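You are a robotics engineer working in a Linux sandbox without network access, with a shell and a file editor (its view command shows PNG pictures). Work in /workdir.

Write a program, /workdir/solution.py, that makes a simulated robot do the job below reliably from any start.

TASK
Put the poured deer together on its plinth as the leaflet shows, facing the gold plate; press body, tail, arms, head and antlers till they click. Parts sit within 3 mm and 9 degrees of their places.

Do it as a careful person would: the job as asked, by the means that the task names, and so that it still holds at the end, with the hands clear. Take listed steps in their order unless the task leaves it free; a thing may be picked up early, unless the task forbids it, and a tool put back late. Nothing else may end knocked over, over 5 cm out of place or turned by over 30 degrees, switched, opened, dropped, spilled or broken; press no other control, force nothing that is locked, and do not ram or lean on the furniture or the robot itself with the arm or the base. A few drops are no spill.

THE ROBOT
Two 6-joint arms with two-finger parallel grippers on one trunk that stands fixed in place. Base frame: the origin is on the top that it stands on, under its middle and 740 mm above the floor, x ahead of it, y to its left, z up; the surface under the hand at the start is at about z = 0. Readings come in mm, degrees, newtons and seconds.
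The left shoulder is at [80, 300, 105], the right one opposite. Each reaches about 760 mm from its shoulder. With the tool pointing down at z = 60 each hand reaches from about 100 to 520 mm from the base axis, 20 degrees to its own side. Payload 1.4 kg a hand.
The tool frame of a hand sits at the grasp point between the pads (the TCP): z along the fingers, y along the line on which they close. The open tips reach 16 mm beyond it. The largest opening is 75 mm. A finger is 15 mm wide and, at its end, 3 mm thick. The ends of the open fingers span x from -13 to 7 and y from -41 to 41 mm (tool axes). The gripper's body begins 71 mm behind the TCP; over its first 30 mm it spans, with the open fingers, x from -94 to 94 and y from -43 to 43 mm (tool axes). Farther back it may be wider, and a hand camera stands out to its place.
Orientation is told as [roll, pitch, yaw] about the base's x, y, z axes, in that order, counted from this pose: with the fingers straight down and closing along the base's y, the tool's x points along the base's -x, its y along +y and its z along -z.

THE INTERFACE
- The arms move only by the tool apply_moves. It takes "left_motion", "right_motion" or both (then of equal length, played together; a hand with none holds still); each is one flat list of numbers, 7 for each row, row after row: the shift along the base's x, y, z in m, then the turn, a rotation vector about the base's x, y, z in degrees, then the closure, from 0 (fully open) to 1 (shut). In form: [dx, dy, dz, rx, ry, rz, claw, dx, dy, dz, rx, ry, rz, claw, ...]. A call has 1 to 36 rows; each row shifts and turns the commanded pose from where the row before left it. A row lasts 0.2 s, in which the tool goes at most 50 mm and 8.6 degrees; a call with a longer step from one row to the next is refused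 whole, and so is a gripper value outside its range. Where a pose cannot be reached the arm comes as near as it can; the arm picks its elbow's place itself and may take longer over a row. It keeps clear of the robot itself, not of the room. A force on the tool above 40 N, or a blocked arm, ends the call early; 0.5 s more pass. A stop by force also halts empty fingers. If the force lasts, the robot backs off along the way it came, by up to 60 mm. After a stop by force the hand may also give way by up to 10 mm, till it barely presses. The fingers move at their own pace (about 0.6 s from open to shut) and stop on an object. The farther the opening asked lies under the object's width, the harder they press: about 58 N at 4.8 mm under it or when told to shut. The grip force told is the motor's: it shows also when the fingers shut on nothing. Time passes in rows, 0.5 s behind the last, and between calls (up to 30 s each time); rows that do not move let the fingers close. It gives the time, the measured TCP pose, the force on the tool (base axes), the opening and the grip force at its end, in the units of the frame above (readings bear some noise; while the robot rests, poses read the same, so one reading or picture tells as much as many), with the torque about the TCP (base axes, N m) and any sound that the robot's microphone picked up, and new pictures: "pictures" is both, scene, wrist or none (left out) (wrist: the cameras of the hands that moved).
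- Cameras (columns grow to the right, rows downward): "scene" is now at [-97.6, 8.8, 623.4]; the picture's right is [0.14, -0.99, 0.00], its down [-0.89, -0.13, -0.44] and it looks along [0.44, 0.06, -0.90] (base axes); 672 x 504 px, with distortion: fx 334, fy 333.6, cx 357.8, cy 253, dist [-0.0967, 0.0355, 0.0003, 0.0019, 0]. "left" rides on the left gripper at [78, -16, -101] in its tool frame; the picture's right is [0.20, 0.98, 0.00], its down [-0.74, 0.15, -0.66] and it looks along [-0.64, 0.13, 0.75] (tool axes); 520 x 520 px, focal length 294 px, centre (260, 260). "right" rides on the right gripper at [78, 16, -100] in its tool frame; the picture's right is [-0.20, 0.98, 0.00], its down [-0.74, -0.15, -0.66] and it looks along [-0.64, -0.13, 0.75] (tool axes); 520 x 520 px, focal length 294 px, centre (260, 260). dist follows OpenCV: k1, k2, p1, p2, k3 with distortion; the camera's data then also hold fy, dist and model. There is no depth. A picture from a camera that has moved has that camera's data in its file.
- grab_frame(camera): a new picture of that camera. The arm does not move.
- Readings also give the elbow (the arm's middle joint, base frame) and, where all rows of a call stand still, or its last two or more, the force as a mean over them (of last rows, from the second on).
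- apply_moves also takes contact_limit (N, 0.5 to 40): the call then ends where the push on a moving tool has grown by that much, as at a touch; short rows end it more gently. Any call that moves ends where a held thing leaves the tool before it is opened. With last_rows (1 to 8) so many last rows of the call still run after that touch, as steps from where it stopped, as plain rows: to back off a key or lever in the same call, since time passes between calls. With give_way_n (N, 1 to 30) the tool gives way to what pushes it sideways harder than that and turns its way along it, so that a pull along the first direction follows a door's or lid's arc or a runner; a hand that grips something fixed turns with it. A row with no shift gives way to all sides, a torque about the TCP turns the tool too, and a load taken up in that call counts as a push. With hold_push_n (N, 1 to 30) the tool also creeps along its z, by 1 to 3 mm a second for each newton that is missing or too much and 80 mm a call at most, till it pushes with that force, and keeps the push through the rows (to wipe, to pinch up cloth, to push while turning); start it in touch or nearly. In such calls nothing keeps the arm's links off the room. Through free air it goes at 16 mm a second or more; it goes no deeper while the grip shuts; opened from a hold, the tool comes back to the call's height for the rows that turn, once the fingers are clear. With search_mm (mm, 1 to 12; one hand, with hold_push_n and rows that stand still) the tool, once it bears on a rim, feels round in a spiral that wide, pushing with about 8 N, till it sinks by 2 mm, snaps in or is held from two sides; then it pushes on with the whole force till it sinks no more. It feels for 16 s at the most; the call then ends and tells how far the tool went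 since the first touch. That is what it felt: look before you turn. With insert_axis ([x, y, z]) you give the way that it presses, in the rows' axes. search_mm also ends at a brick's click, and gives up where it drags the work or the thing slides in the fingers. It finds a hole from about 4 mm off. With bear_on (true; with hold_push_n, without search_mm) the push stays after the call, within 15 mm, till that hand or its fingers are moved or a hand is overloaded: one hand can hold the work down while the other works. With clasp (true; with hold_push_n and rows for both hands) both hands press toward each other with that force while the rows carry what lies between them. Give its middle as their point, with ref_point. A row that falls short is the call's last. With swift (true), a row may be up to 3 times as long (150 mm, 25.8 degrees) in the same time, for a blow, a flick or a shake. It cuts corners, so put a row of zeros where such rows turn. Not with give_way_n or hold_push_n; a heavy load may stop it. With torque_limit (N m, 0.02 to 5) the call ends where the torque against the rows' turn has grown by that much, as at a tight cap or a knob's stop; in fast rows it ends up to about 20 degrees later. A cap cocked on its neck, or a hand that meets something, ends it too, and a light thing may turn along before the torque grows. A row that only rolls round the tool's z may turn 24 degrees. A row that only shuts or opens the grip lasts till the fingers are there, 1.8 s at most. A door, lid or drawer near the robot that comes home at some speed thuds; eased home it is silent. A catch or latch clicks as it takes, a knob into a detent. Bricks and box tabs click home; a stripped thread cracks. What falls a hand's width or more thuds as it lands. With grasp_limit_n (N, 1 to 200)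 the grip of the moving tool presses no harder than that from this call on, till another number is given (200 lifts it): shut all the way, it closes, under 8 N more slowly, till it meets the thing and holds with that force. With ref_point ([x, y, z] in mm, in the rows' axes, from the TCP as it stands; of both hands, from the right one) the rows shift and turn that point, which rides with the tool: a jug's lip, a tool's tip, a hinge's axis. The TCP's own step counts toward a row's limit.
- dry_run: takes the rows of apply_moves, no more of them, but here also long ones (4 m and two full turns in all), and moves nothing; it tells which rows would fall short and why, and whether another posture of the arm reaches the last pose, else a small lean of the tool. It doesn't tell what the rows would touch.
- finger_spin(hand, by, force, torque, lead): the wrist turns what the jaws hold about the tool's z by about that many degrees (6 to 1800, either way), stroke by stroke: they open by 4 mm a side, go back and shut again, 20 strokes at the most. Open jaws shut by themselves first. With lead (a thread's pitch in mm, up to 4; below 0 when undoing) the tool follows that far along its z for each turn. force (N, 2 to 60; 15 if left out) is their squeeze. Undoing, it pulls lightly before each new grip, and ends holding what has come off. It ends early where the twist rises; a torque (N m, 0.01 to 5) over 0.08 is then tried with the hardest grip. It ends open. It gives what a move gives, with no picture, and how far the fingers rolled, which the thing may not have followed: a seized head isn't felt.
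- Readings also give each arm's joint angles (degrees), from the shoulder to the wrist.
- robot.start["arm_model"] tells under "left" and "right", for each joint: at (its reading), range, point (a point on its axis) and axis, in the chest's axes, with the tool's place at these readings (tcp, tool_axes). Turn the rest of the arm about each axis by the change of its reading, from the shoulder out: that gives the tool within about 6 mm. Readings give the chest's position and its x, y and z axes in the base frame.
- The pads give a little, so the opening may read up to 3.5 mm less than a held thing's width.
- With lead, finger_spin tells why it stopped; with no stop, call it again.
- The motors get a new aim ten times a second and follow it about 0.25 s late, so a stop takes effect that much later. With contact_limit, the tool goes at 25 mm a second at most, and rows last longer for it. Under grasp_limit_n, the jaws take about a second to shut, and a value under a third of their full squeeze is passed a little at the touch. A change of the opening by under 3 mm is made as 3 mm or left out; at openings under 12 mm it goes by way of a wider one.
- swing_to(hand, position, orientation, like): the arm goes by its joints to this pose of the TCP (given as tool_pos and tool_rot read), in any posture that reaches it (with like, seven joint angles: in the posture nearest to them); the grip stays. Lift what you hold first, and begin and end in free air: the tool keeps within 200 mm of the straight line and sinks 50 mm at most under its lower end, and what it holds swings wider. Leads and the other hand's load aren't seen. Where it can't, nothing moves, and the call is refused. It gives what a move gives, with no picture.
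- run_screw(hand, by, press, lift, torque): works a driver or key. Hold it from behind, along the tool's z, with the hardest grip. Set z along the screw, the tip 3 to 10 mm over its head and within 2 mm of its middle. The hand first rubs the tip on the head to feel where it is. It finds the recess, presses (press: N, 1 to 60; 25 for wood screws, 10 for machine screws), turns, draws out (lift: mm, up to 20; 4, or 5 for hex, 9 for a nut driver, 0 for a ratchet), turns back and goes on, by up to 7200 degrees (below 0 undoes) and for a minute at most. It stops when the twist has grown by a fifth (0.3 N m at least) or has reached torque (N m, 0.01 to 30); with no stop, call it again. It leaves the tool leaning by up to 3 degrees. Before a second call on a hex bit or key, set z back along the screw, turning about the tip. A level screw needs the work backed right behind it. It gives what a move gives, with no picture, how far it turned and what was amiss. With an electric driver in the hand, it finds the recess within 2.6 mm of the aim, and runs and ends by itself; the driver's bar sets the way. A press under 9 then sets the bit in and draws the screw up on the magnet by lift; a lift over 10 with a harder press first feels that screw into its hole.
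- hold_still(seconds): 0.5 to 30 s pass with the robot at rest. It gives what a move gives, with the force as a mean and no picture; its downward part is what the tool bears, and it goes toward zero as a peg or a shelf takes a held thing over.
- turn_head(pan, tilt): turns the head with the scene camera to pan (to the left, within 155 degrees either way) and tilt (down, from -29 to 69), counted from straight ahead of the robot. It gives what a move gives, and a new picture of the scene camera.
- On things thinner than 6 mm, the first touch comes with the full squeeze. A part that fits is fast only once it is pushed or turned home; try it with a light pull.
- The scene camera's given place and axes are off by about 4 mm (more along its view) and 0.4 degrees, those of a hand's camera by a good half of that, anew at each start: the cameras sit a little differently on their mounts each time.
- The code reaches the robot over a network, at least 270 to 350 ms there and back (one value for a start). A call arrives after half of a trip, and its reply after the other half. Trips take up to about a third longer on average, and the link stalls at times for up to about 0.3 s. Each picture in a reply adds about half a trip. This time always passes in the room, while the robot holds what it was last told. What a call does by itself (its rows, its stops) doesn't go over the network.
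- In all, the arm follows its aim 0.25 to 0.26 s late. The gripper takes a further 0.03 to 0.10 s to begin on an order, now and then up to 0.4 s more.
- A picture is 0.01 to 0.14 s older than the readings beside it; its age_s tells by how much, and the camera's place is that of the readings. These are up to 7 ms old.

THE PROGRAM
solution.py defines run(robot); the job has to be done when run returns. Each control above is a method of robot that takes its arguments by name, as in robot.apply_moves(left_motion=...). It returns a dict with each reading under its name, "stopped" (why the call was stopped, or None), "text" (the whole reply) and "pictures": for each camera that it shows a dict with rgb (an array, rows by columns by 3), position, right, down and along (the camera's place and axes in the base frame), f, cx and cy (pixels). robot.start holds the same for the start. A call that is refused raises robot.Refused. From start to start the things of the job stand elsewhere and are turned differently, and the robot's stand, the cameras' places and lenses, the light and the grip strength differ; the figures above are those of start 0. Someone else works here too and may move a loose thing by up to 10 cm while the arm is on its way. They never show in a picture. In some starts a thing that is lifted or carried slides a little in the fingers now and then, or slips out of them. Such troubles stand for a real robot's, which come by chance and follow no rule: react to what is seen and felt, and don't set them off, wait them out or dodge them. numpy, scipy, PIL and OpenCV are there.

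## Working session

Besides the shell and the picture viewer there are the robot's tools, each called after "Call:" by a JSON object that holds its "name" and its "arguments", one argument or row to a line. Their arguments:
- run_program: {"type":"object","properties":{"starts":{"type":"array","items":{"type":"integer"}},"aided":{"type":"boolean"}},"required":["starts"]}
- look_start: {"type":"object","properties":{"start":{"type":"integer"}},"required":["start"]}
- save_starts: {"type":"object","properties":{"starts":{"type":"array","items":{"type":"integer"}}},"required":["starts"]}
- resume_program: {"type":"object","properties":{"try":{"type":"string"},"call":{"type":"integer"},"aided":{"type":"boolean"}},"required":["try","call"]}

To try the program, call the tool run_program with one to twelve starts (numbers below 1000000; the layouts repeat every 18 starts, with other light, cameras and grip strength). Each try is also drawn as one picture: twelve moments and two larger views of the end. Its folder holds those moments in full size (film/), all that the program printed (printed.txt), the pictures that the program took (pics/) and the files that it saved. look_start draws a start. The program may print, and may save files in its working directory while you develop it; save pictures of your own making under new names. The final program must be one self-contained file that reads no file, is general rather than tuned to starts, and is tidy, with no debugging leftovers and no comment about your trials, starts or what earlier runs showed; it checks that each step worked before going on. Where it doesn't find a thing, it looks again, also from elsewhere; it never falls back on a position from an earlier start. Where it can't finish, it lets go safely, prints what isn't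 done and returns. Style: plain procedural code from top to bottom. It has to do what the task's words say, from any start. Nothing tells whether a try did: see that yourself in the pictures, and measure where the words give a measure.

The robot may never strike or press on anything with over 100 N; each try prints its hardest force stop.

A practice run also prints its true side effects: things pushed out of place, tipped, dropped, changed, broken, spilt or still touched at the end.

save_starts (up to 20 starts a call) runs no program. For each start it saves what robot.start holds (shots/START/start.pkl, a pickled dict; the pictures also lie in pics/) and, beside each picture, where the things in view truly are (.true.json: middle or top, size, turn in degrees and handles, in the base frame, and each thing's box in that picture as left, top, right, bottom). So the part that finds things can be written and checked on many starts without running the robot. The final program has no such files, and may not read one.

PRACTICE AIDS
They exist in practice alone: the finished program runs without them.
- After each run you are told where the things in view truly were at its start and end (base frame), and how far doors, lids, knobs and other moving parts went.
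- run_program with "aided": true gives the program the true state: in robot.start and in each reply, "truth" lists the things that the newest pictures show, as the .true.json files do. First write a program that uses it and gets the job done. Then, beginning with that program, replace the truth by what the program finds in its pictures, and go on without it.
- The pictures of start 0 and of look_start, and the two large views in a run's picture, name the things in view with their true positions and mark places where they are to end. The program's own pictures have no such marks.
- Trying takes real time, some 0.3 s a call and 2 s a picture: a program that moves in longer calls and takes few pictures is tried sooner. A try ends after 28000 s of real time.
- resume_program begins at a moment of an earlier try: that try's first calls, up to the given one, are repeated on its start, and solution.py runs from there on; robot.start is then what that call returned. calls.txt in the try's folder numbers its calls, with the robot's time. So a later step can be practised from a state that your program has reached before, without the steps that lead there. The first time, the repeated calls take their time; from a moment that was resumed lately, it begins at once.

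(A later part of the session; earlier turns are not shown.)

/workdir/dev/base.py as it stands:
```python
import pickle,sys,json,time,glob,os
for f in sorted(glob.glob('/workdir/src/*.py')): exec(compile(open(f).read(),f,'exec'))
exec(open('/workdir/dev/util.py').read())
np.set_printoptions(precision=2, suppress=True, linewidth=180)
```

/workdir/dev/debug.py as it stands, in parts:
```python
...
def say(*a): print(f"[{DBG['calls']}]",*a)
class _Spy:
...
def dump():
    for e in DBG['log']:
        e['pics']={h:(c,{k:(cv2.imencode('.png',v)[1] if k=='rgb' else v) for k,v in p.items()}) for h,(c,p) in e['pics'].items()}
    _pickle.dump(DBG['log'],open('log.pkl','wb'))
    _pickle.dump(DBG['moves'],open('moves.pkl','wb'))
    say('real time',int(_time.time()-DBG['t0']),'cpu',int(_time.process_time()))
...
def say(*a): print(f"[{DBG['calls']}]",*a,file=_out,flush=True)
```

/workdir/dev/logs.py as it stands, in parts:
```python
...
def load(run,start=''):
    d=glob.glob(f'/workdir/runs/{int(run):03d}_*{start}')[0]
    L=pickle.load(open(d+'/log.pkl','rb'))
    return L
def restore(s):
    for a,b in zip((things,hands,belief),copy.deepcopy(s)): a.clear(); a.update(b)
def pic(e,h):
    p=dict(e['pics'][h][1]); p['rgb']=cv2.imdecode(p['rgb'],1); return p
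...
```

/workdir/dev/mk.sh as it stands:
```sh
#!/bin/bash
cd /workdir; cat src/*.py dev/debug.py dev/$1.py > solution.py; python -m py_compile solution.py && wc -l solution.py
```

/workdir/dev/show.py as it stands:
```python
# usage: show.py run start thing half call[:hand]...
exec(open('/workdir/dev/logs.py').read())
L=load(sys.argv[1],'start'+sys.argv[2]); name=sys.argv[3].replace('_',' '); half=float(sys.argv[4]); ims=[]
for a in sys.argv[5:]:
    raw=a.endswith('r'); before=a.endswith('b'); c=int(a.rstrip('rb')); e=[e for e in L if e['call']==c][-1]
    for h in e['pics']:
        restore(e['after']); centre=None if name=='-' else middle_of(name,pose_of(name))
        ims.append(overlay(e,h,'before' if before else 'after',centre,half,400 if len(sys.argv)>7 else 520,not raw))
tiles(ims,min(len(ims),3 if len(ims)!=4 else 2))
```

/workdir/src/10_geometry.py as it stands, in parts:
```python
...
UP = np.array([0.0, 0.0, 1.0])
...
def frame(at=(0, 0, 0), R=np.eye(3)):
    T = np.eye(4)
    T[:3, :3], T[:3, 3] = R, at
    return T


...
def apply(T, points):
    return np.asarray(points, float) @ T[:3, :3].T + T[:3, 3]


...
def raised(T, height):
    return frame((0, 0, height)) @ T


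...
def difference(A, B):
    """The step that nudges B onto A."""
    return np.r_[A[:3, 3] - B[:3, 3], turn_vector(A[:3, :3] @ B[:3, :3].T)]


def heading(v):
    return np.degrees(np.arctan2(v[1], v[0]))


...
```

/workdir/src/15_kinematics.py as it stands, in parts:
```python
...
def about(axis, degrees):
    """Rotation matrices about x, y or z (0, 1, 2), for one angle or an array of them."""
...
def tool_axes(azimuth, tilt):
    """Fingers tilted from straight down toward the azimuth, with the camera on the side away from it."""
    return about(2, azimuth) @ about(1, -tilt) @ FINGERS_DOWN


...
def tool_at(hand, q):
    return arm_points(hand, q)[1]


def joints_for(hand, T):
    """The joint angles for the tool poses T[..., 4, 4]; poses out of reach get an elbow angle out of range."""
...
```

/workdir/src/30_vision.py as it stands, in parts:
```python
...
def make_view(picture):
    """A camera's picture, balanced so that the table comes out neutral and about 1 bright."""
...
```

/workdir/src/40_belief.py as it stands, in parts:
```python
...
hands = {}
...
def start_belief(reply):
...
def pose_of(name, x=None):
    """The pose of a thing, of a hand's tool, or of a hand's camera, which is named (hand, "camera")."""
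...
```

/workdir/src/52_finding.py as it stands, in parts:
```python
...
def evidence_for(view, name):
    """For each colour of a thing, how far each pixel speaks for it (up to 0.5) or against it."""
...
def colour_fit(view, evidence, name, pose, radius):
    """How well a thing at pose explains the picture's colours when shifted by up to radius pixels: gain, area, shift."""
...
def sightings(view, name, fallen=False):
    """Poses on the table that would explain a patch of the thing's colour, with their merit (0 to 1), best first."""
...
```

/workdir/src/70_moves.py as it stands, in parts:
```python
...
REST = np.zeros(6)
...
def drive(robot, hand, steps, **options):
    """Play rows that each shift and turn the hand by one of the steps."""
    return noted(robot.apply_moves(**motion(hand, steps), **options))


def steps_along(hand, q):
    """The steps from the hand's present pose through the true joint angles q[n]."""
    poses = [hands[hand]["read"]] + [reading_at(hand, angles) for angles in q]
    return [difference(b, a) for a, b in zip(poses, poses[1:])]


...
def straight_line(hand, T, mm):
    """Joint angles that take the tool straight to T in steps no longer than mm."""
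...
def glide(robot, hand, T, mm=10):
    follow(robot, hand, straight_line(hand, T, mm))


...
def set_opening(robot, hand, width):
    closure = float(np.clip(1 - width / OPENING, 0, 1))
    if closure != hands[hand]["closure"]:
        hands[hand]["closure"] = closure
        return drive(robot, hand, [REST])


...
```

```bash
cd /workdir; grep -n -B3 -A1 snap runs/015_start5/out.txt | cut -c1-150; grep -A12 "plan tail right to body" runs/015_start5/out.txt | cut -c1-150 | tail -14; python dev/show.py 15 5 tail 30 217 217r
```

```text
83-[156] pressed 14 [-1.  -1.3  1.4 -1.8 -0.3  0.4] F [-0.6, 2.6, 10.1] w 17.0
84-[157] pressed 20 [-1.6 -1.1  0.8 -2.3 -1.   0.2] F [-0.8, 6.4, 17.2] w 17.0
85-[158] pressed 25 [-2.1 -1.5 -0.7 -3.  -1.5  0.1] F [-1.5, 9.0, 21.5] w 17.1
86:[159]   ~ heard: snap
87-[159] pressed 30 [-2.  -1.4 -4.  -4.  -1.3  0.4] F [-2.0, 12.0, 26.7] w 17.3
[182] look r rack:89 orar:75 grar:97 goan:93 blan:97 tail:86
[182] plan tail right to body 1.0
[184] look r plin:72 body:87 head:86 sele:77 tail:96
[187] look lr plin:80 body:83 head:88 file:77 sele:58 left:86 tail:94
[187] above [ 0.2  0.1 10.7  0.   0.4 -0.4] F [-0.1, 1.1, -0.9] w 17.3
[188]   ~ stopped in row 8 (right hand): the force on the tool changed by as much as was asked; the commanded pose now lies on the row's line, as far 
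[188] down [-0.8  0.2  7.3  0.2  0.2 -0.1] F [-2.9, -2.5, -1.8] w 17.3
[195] look lr plin:81 body:84 head:90 file:78 sele:74 left:86 tail:94
[195] above [-0.6 -0.4  7.8 -0.2 -0.   0. ] F [1.1, 0.7, 0.4] w 17.3
[196]   ~ stopped in row 6 (right hand): the force on the tool changed by as much as was asked; the commanded pose now lies on the row's line, as far 
[196] down [-0.4 -0.3  6.9  0.4 -0.4 -0. ] F [0.1, -0.8, 0.6] w 17.3
[203] look lr plin:79 body:83 head:88 file:83 sele:64 left:88 tail:94
[203] above [-0.8  0.1 10.5  0.2  0.   0.1] F [-0.8, -1.2, -0.3] w 17.3
[204]   ~ stopped in row 7 (right hand): the force on the tool changed by as much as was asked; the commanded pose now lies on the row's line, as far 
```

View /workdir/view/a.png

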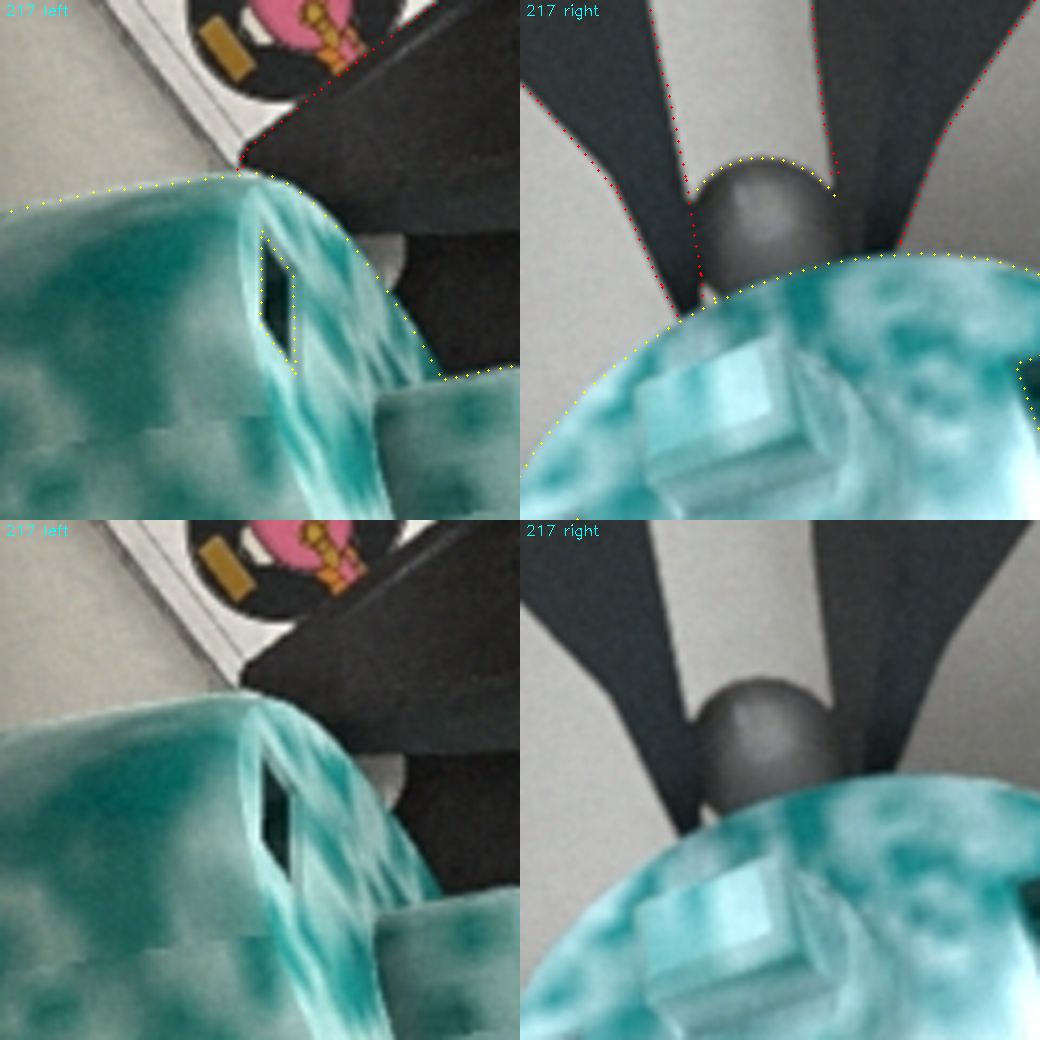

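```bash
cd /workdir; python dev/show.py 15 7 - 30 9 27 45 45b
```

```text
(no output)
```

View /workdir/view/a.png

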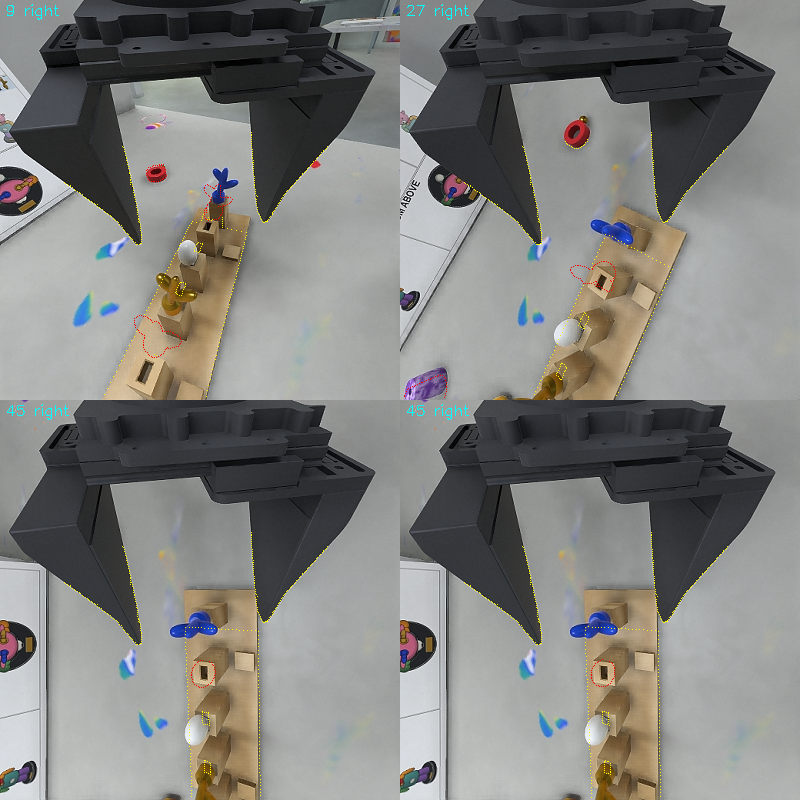

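```bash
cd /workdir; cat > dev/t12.py <<'EOF'
exec(open('/workdir/dev/logs.py').read())
L=load(15,'start7')
e0=[e for e in L if e['call']==7][-1]; e=[e for e in L if e['call']==9][0]
restore(e0['after']); p=pose_of('rack'); print('before',p[:3,3],heading(p[:3,0]))
print([ (t['name'],t.get('centre'),t.get('turn')) for t in e['truth'] if 'rack' in str(t)], [t for t in e['truth'] if 'rack' in str(t)])
restore(e['before']); p2=pose_of('rack'); print('found',p2[:3,3],heading(p2[:3,0]))
v={**make_view(pic(e,'right')),'pose':pose_of(('right','camera'))}
ev=evidence_for(v,'rack')
for s in range(-60,61,15): print(s,colour_fit(v,ev,'rack',p2@frame((s,0,0)),3))
print([(round(m,2),P[:3,3]) for m,P in sightings(v,'rack')])
im=np.clip((ev['wood']+0.5)*255,0,255).astype(np.uint8)
cv2.imwrite('view/a.png',np.hstack([cv2.cvtColor(im,cv2.COLOR_GRAY2BGR),pic(e,'right')['rgb'][:,:,::-1]]))
EOF
python dev/t12.py | cut -c1-400
```

```text
before [ 272.57 -156.46    0.  ] -75.00000000000003
[('figure parts rack', [279.0, -160.0, 22.0], None)] [{'name': 'figure parts rack', 'centre': [279.0, -160.0, 22.0], 'size': [210.0, 70.0, 44.0], 'yaw': -74.0, 'tilt': 0, 'foot_top_z': [0.0, 44.0]}]
found [ 273.8  -125.65    0.  ] -75.00000000000003
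-60 (-inf, 1, array([0., 0.]))
-45 (7443.9267578125, np.int64(79357), array([-1,  3]))
-30 (7743.87890625, np.int64(62689), array([-1,  2]))
-15 (8324.521484375, np.int64(50991), array([-2,  3]))
0 (8706.796875, np.int64(42249), array([-1,  3]))
15 (8727.2568359375, np.int64(35481), array([ 0, -1]))
30 (9150.720703125, np.int64(30041), array([ 0, -1]))
45 (8865.2060546875, np.int64(25913), array([ 1, -3]))
60 (7233.79638671875, np.int64(22472), array([ 1, -3]))
[(np.float64(0.25), array([266.54, -99.74,   0.  ]))]
```

View /workdir/view/a.png

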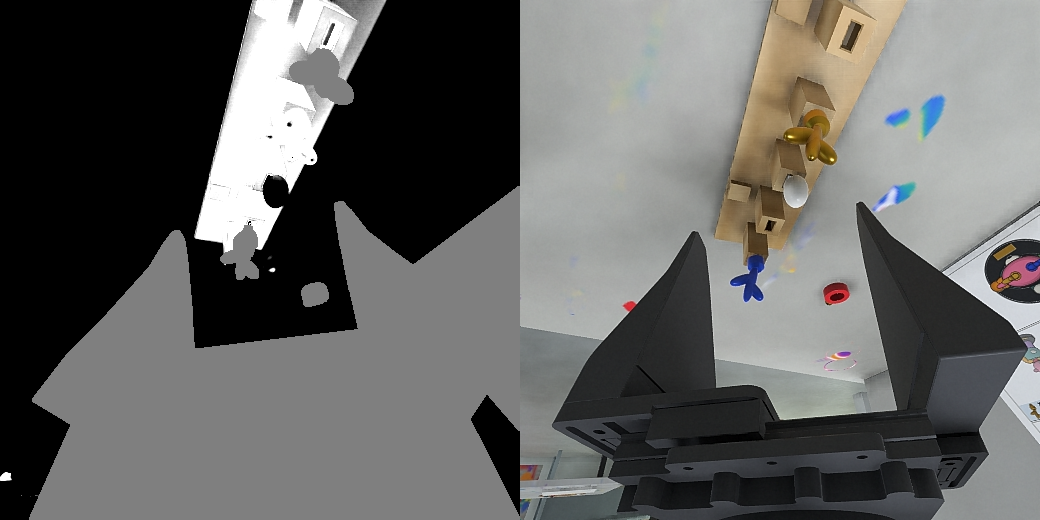

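```bash
cd /workdir; cat > dev/e9.py <<'EOF'
STIFF=np.array([80,80,80,10,10,10.])
def torques(hand,q,local,F):
    p=apply(tool_at(hand,q),local)
    return np.array([(apply(tool_at(hand,q+0.01*e),local)-p)@F/0.01 for e in np.eye(6)])*np.degrees(1)/1000
def run(robot):
    robot=_Spy(robot)
    try:
        start_belief(robot.start)
        hand='left'; tip=np.array([0,0,16.])
        set_opening(robot,hand,0)
        for R,Fs,hold in ((tool_axes(0,0),(12,20,26,32,37),0),(tool_axes(0,28),(12,20,24,28,32),0), (about(0,-25)@tool_axes(0,10),(12,20,24,28,32),0), (tool_axes(0,42),(15,19,21,23),0),(tool_axes(0,42),(15,),1)):
            T=frame(np.array([430,320,0.])-R@tip,R)
            glide(robot,hand,raised(T,30),20)
            r=drive(robot,hand,steps_along(hand,straight_line(hand,raised(T,-15),1.5)),contact_limit=5)
            q=joints_for(hand,hands[hand]['read']); T0=hands[hand]['read']; off=np.zeros(6)
            def rep(F):
                qn=joints_for(hand,hands[hand]['read']); d=difference(tool_at(hand,q+off),hands[hand]['read'])
                say(F,'off-dq',np.round(off-(qn-q),1).tolist(),'mm,deg',round(np.linalg.norm(d[:3])),round(np.linalg.norm(d[3:])),'F',r[hand+'_force'],'tip',apply(hands[hand]['read'],tip)-apply(T0,tip),difference(hands[hand]['read'],T0)[3:])
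            for F in (*Fs,0):
                if F==0 and hold:
                    for H in (20,25,30,15):
                        r=drive(robot,hand,[REST]*5,hold_push_n=H,insert_axis=[0,0,-1]); rep(-H)
                    if r['stopped']: break
                new=np.degrees(torques(hand,q,tip,-F*UP)/STIFF)
                P=tool_at(hand,q+np.linspace(off,new,9 if F==0 else 5)); off=new
                r=drive(robot,hand,[difference(b,a) for a,b in zip(P,P[1:])]); rep(F)
                if r['stopped']: break
            glide(robot,hand,raised(pose_of(hand),50),20)
    except Trouble as t: say('TROUBLE',t)
    finally: dump()
EOF
dev/mk.sh e9
```

```text
1843 solution.py
```

Call:
{"name": "run_program", "arguments": {
  "starts": [18],
  "aided": true
}}

```text
start 18: the program crashed; ended at 4 s after 3 calls; force stops 0; side effects: deer leaflet is still touched; picture: runs/018_start18/film.png
truly, at the start (base frame, mm): figure plinth middle [196.0, 44.0, 32.0], turned -109.0 degrees; deer leg middle [153.0, 228.0, 18.0], turned 179.0 degrees; deer leg middle [285.0, 173.0, 18.0], turned 28.0 degrees; bell collar middle [494.0, -184.0, 6.0], turned 89.0 degrees; deer body middle [345.0, 87.0, 37.0], turned -157.0 degrees; deer head middle [310.0, 409.0, 23.0], turned -176.0 degrees; deer tail middle [348.0, -90.0, 51.0], turned -91.0 degrees; deer arm middle [168.0, -120.0, 10.0], turned -53.0 degrees; antler middle [337.0, -48.0, 61.0], turned 179.0 degrees; deer arm middle [391.0, -327.0, 10.0], turned 111.0 degrees; antler middle [336.0, -174.0, 61.0], turned -1.0 degrees; deer leaflet middle [577.0, 189.0, 133.0], turned -79.0 degrees; figure parts rack middle [344.0, -90.0, 22.0], turned -91.0 degrees
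truly, at the end (base frame, mm): figure plinth middle [196.0, 44.0, 32.0], turned -109.0 degrees; deer leg middle [153.0, 228.0, 18.0], turned 179.0 degrees; deer leg middle [285.0, 173.0, 18.0], turned 28.0 degrees; bell collar middle [494.0, -184.0, 6.0], turned 89.0 degrees; deer body middle [345.0, 87.0, 37.0], turned -157.0 degrees; deer head middle [310.0, 409.0, 23.0], turned -176.0 degrees; deer tail middle [348.0, -90.0, 51.0], turned -91.0 degrees; deer arm middle [168.0, -120.0, 10.0], turned -53.0 degrees; antler middle [337.0, -48.0, 61.0], turned 179.0 degrees; deer arm middle [391.0, -327.0, 10.0], turned 111.0 degrees; antler middle [336.0, -174.0, 61.0], turned -1.0 degrees; deer leaflet middle [583.0, 191.0, 133.0], turned -80.0 degrees; figure parts rack middle [344.0, -90.0, 22.0], turned -91.0 degrees
Traceback (most recent call last):
  File "solution.py", line 1827, in run
    r=drive(robot,hand,steps_along(hand,straight_line(hand,raised(T,-15),1.5)),contact_limit=5)
  File "solution.py", line 1323, in drive
    return noted(robot.apply_moves(**motion(hand, steps), **options))
                 ~~~~~~~~~~~~~~~~~^^^^^^^^^^^^^^^^^^^^^^^^^^^^^^^^^^
  File "solution.py", line 1785, in g
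    r=f(**kw); DBG['calls']+=1; DBG['reply']=r
Refused: motion must be a list of 7 to 252 entries
```

```bash
cd /workdir; cat runs/018_start18/out.txt | cut -c1-190
```

```text
[2] real time 2 cpu 1
```

```bash
cd /workdir; sed -i "s/hand='left'/hand='right'/; s/\[430,320,0.\]/[410,-450,0.]/; s/raised(T,-15),1.5/raised(T,-15),2/; s/            T=frame(np.array/            R=about(2,-23)@R; T=frame(np.array/" dev/e9.py; dev/mk.sh e9
```

```text
1843 solution.py
```

Call:
{"name": "run_program", "arguments": {
  "starts": [18],
  "aided": true
}}

```text
start 18: the program ran to its end; ended at 91 s after 43 calls; force stops 0; side effects: none; picture: runs/019_start18/film.png
truly, at the start (base frame, mm): figure plinth middle [196.0, 44.0, 32.0], turned -109.0 degrees; deer leg middle [153.0, 228.0, 18.0], turned 179.0 degrees; deer leg middle [285.0, 173.0, 18.0], turned 28.0 degrees; bell collar middle [494.0, -184.0, 6.0], turned 89.0 degrees; deer body middle [345.0, 87.0, 37.0], turned -157.0 degrees; deer head middle [310.0, 409.0, 23.0], turned -176.0 degrees; deer tail middle [348.0, -90.0, 51.0], turned -91.0 degrees; deer arm middle [168.0, -120.0, 10.0], turned -53.0 degrees; antler middle [337.0, -48.0, 61.0], turned 179.0 degrees; deer arm middle [391.0, -327.0, 10.0], turned 111.0 degrees; antler middle [336.0, -174.0, 61.0], turned -1.0 degrees; deer leaflet middle [577.0, 189.0, 133.0], turned -79.0 degrees; figure parts rack middle [344.0, -90.0, 22.0], turned -91.0 degrees
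truly, at the end (base frame, mm): figure plinth middle [196.0, 44.0, 32.0], turned -109.0 degrees; deer leg middle [153.0, 228.0, 18.0], turned 179.0 degrees; deer leg middle [285.0, 173.0, 18.0], turned 28.0 degrees; bell collar middle [494.0, -184.0, 6.0], turned 89.0 degrees; deer body middle [345.0, 87.0, 37.0], turned -157.0 degrees; deer head middle [310.0, 409.0, 23.0], turned -176.0 degrees; deer tail middle [348.0, -90.0, 51.0], turned -91.0 degrees; deer arm middle [168.0, -120.0, 10.0], turned -53.0 degrees; antler middle [337.0, -48.0, 61.0], turned 179.0 degrees; deer arm middle [391.0, -327.0, 10.0], turned 111.0 degrees; antler middle [336.0, -174.0, 61.0], turned -1.0 degrees; deer leaflet middle [577.0, 189.0, 133.0], turned -79.0 degrees; figure parts rack middle [344.0, -90.0, 22.0], turned -91.0 degrees
```

```bash
cd /workdir; cat runs/019_start18/out.txt | cut -c1-170
```

```text
[3]   ~ stopped in row 24 (right hand): the force on the tool changed by as much as was asked; the commanded pose now lies on the row's line, as far along as the tool got
[4] 12 off-dq [0.3, 2.8, 1.7, -2.5, 0.1, 0.1] mm,deg 26 2 F [0.2, -0.5, 12.1] tip [-0.8 -1.5 -2.2] [ 0.2  0.1 -0.2]
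[5] 20 off-dq [0.2, 4.7, 2.9, -4.3, -0.0, -0.0] mm,deg 44 3 F [-1.5, -0.3, 18.0] tip [-0.9 -0.8 -3.5] [ 0.2  0.4 -0.2]
[6] 26 off-dq [0.2, 6.4, 3.4, -5.2, 0.1, 0.0] mm,deg 57 5 F [0.6, 0.1, 25.4] tip [-0.8 -0.9 -4.5] [ 0.2  0.1 -0.2]
[7] 32 off-dq [0.2, 7.4, 4.6, -7.1, 0.2, -0.0] mm,deg 69 5 F [-0.7, 0.0, 28.8] tip [-2.2  0.5 -6.6] [ 0.6  0.8 -0.2]
[8] 37 off-dq [0.1, 8.5, 4.6, -7.5, 0.2, -0.1] mm,deg 76 6 F [0.3, -0.6, 32.9] tip [ -3.2   1.1 -11. ] [ 0.7  1.  -0.2]
[9] 0 off-dq [0.3, -0.2, 0.2, -0.4, 0.2, -0.1] mm,deg 1 1 F [-1.1, 1.0, 0.3] tip [-1.3 -0.7 -0.4] [ 0.3  0.3 -0.4]
[12]   ~ stopped in row 19 (right hand): the force on the tool changed by as much as was asked; the commanded pose now lies on the row's line, as far along as the tool go
[13] 12 off-dq [0.2, 3.0, 2.3, 5.9, -0.1, 0.1] mm,deg 56 11 F [-0.3, -0.5, 10.6] tip [-3.4 -0.6 -3.1] [ 0.1  0.6 -0.2]
[14] 20 off-dq [-0.0, 4.6, 4.5, 9.2, -0.3, 0.1] mm,deg 93 18 F [1.1, -0.1, 18.3] tip [-4.3  1.2 -4.8] [ 0.3  1.4 -0. ]
[15] 24 off-dq [0.1, 5.6, 5.0, 11.2, -0.2, 0.1] mm,deg 108 22 F [1.7, -0.7, 22.3] tip [-6.8  1.  -7.2] [ 0.5  1.8 -0.1]
[16] 28 off-dq [0.1, 6.1, 5.8, 13.4, -0.3, 0.1] mm,deg 123 25 F [2.4, -1.0, 23.8] tip [ -8.3   1.8 -11.4] [ 0.6  2.3 -0.1]
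[17] 32 off-dq [0.5, 7.2, 6.4, 15.6, -0.1, 0.2] mm,deg 140 29 F [0.9, -0.8, 26.8] tip [-10.   -0.2 -12.3] [ 0.8  2.3 -0.4]
[18] 0 off-dq [0.3, 0.0, -0.1, 0.1, 0.3, 0.2] mm,deg 1 0 F [-0.1, -0.3, 1.0] tip [-0.3 -1.2  0. ] [ 0.1 -0.2 -0. ]
[21]   ~ stopped in row 22 (right hand): the force on the tool changed by as much as was asked; the commanded pose now lies on the row's line, as far along as the tool go
[22] 12 off-dq [0.0, 2.4, 2.4, -1.5, -4.7, 1.4] mm,deg 35 6 F [0.4, -1.0, 10.2] tip [ 0.3  1.6 -2.5] [0.7 0.5 0.2]
[23] 20 off-dq [0.0, 4.6, 3.2, -1.8, -7.8, 2.4] mm,deg 57 10 F [-0.4, -0.9, 18.3] tip [-0.2  2.4 -4.2] [1.  0.4 0.3]
[24] 24 off-dq [-0.1, 5.5, 3.8, -2.1, -9.5, 3.0] mm,deg 68 12 F [1.9, -0.4, 22.8] tip [ 0.3  3.4 -4.9] [1.1 0.5 0.6]
[25] 28 off-dq [-0.1, 6.1, 4.7, -2.9, -11.0, 3.3] mm,deg 77 13 F [1.0, -2.2, 25.3] tip [-1.3  4.  -6.7] [1.4 1.1 0.5]
[26] 32 off-dq [0.1, 7.3, 4.9, -2.9, -12.6, 3.8] mm,deg 88 15 F [1.8, -1.8, 28.8] tip [-2.   3.7 -7.6] [1.6 0.9 0.4]
[27] 0 off-dq [0.0, 0.1, 0.0, -0.1, 0.2, 0.4] mm,deg 1 0 F [0.6, -0.5, 0.8] tip [ 0.  -0.1  0.9] [0.1 0.1 0.3]
[30]   ~ stopped in row 17 (right hand): the force on the tool changed by as much as was asked; the commanded pose now lies on the row's line, as far along as the tool go
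[31] 15 off-dq [0.3, 3.6, 3.7, 11.7, -0.1, 0.0] mm,deg 96 19 F [1.8, -1.2, 12.7] tip [-4.9 -0.7 -4.7] [ 0.4  1.1 -0.4]
[32] 19 off-dq [0.1, 4.5, 4.5, 14.7, -0.2, -0.0] mm,deg 119 24 F [1.1, -2.2, 16.7] tip [-6.5  1.6 -7.3] [ 0.6  1.7 -0.2]
[33]   ~ stops so far: 1 | stopped in row 4 (right hand): the arm was blocked (hand on something outside); the commanded pose is now the measured one
[33] 21 off-dq [0.1, 5.2, 5.6, 18.6, -0.0, -0.1] mm,deg 147 29 F [0.5, 0.1, 0.4] tip [ 5.  -3.1  3.2] [-0.4 -1.1 -0.2]
[34]   ~ stops so far: 1
[35]   ~ stops so far: 1
[36]   ~ stops so far: 1 | stopped in row 17 (right hand): the force on the tool changed by as much as was asked; the commanded pose now lies on the row's line, as far al
[37]   ~ stops so far: 1
[37] 15 off-dq [0.5, 3.7, 3.6, 11.7, 0.4, 0.7] mm,deg 96 19 F [1.5, -0.1, 14.0] tip [-4.7 -0.4 -4.5] [0.3 1.1 0.4]
[38]   ~ stops so far: 1
[38] -20 off-dq [0.4, 3.6, 3.3, 12.2, 0.4, 0.7] mm,deg 95 19 F [-2.6, 0.9, 19.4] tip [-4.5 -0.2 -5.3] [0.2 0.9 0.4]
[39]   ~ stops so far: 1
[39] -25 off-dq [0.4, 3.1, 2.9, 12.8, 0.6, 0.8] mm,deg 92 19 F [-7.8, 2.7, 25.5] tip [-5.3  0.5 -9.5] [0.4 1.1 0.5]
[40]   ~ stops so far: 1
[40] -30 off-dq [0.4, 3.0, 2.8, 13.0, 0.6, 0.8] mm,deg 91 19 F [-10.8, 4.7, 30.9] tip [ -5.4   0.7 -10.1] [0.4 1.1 0.5]
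[41]   ~ stops so far: 1
[41] -15 off-dq [0.5, 3.6, 3.3, 12.2, 0.6, 0.7] mm,deg 95 19 F [-2.6, 1.0, 18.2] tip [-4.5 -0.2 -5.3] [0.3 0.9 0.4]
[42]   ~ stops so far: 1
[42] 0 off-dq [0.3, -0.0, -0.1, 0.3, 0.8, 0.4] mm,deg 0 1 F [-2.9, 1.9, 3.6] tip [ 0.2  0.1 -0.4] [ 0.2 -0.2  0.6]
[43]   ~ stops so far: 1
[43] real time 52 cpu 2
```

```bash
cd /workdir; cat dev/ed.py; cat dev/stats.py; cat dev/tfind.py; python - <<'EOF'
import json,glob
for s in range(18):
    t=json.load(open(glob.glob(f'/workdir/shots/{s}/pics/*scene*.true.json')[0]))
    t=t if isinstance(t,list) else t.get('things',t)
    print(s,[(x['name'][7:11],x['centre'][:2],x['yaw']) for x in t if 'plinth' in x['name'] or 'rack' in x['name']])
EOF
```

```text
def sub(p,a,b):
    p='/workdir/'+p; s=open(p).read(); assert a in s,(p,a); open(p,'w').write(s.replace(a,b))
def between(p,a,b,new):
    p='/workdir/'+p; s=open(p).read(); i=s.index(a); j=s.index(b,i) if b else len(s); open(p,'w').write(s[:i]+new+s[j:])
exec(open('/workdir/dev/base.py').read())
for s in map(int,sys.argv[1:]):
    st=pickle.load(open(f'shots/{s}/start.pkl','rb')); start_belief(st)
    for n,(on,T) in truth_all(start_truth(s)).items(): place_thing(n,on,T,np.ones(6))
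    line=[]; t0=time.time()
    for name in PLACES:
        if name not in things: place_thing(name,*PLACES[name],np.ones(6)); continue
        txt=''
        for k in range(5):
            p=plan_carry(name,[])
            if p is None: txt+=' FAIL'; break
            ti=lambda P:int(angle_between((P@p['grasp'])[:3,2],-UP))
            if k==0: txt+=f"({p['cost']:.0f})"
            txt+=f" {p['hand'][0].upper()}"+(f"{ti(pose_of(name))}" if things[name]['on'] not in HANDS else '')
            if p['to'] in HANDS:
                place_thing(name,p['to'],inverse(p['hold']),np.ones(6)); things[name]['width']=p['span']; txt+='>'; continue
            done=p['to']==PLACES[name][0]
            txt+=f">{'' if done else (p['to'] or 'table')[0]}{ti(pose_of(p['to'])@p['pose'])}"+('^' if done and p['pose'][2,3]>PLACES[name][1][2,3]+1 else '')
            place_thing(name,p['to'],p['pose'],np.ones(6))
            if done: break
        place_thing(name,*PLACES[name],np.ones(6)); line.append(''.join(w[:2] for w in name.split())+txt)
    print(s,'|'.join(line[2:]),int(time.time()-t0),flush=True)
exec(open('/workdir/dev/base.py').read())
for s in map(int,sys.argv[1:]):
    st=pickle.load(open(f'shots/{s}/start.pkl','rb')); start_belief(st); t0=time.time()
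    tr=truth_all(start_truth(s)); v=make_view(st['pictures']['scene']); line=[]
    for n in ('leaflet','rack','plinth','body','head','first leg','second leg','collar','orange arm','green arm'):
        f=sightings(v,n) if n!='leaflet' else [sighting_of_leaflet(v)]
        if not f: line.append(n[:3]+' none'); continue
        m,P=f[0]; c=[tr[k][1] for k in tr if kind_of(k)=='leg'] if 'leg' in n else [tr[n][1]] if n in tr else [np.eye(4)]
        d=min((difference(P,T) for T in c),key=lambda d:np.linalg.norm(d[:3]))
        line.append(f"{n[:3]} {m:.2f}/{f[1][0] if len(f)>1 else 0:.1f} {np.linalg.norm(d[:3]):.0f} {np.linalg.norm(d[3:]) if 'leg' not in n else angle_between(P[:3,2],UP):.0f}°")
        if m>0.3: place_thing(n,None,P,np.ones(6))
    for n in ('tail','gold antler','blue antler'):
        m,P=sighting_on_rack(v,n); d=difference(pose_of('rack')@P,tr['rack'][1]@tr[n][1]); line.append(f"{n[:3]} {m:.2f} {np.linalg.norm(d[:3]):.0f} {np.linalg.norm(d[3:]):.0f}°")
    print(s,'|'.join(line),int(time.time()-t0),flush=True)
0 [('plin', [196.0, 44.0], -109.0), ('part', [344.0, -90.0], -91.0)]
1 [('plin', [414.0, 221.0], 7.0), ('part', [411.0, -143.0], -87.0)]
2 [('plin', [202.0, 221.0], -161.0), ('part', [385.0, -264.0], -99.0)]
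3 [('plin', [180.0, 83.0], 2.0), ('part', [289.0, -171.0], -96.0)]
4 [('plin', [297.0, 70.0], -147.0), ('part', [319.0, -150.0], -72.0)]
5 [('plin', [302.0, 137.0], -95.0), ('part', [244.0, -125.0], -69.0)]
6 [('plin', [225.0, -42.0], -116.0), ('part', [445.0, -140.0], -81.0)]
7 [('plin', [236.0, 231.0], -56.0), ('part', [279.0, -160.0], -74.0)]
8 [('plin', [371.0, 162.0], 173.0), ('part', [315.0, -25.0], -93.0)]
9 [('plin', [437.0, -113.0], -169.0), ('part', [363.0, -307.0], -114.0)]
10 [('plin', [204.0, 52.0], 159.0), ('part', [345.0, -205.0], -63.0)]
11 [('plin', [210.0, 224.0], -142.0), ('part', [463.0, 75.0], -89.0)]
12 [('plin', [156.0, -13.0], -129.0), ('part', [381.0, -221.0], -101.0)]
13 [('plin', [403.0, 187.0], -145.0), ('part', [373.0, -146.0], -105.0)]
14 [('plin', [377.0, 95.0], -167.0), ('part', [334.0, -180.0], -69.0)]
15 [('plin', [349.0, -62.0], 91.0), ('part', [405.0, -248.0], -61.0)]
16 [('plin', [394.0, 94.0], -90.0), ('part', [283.0, -173.0], -79.0)]
17 [('plin', [429.0, 180.0], -72.0), ('part', [329.0, -129.0], -91.0)]
```

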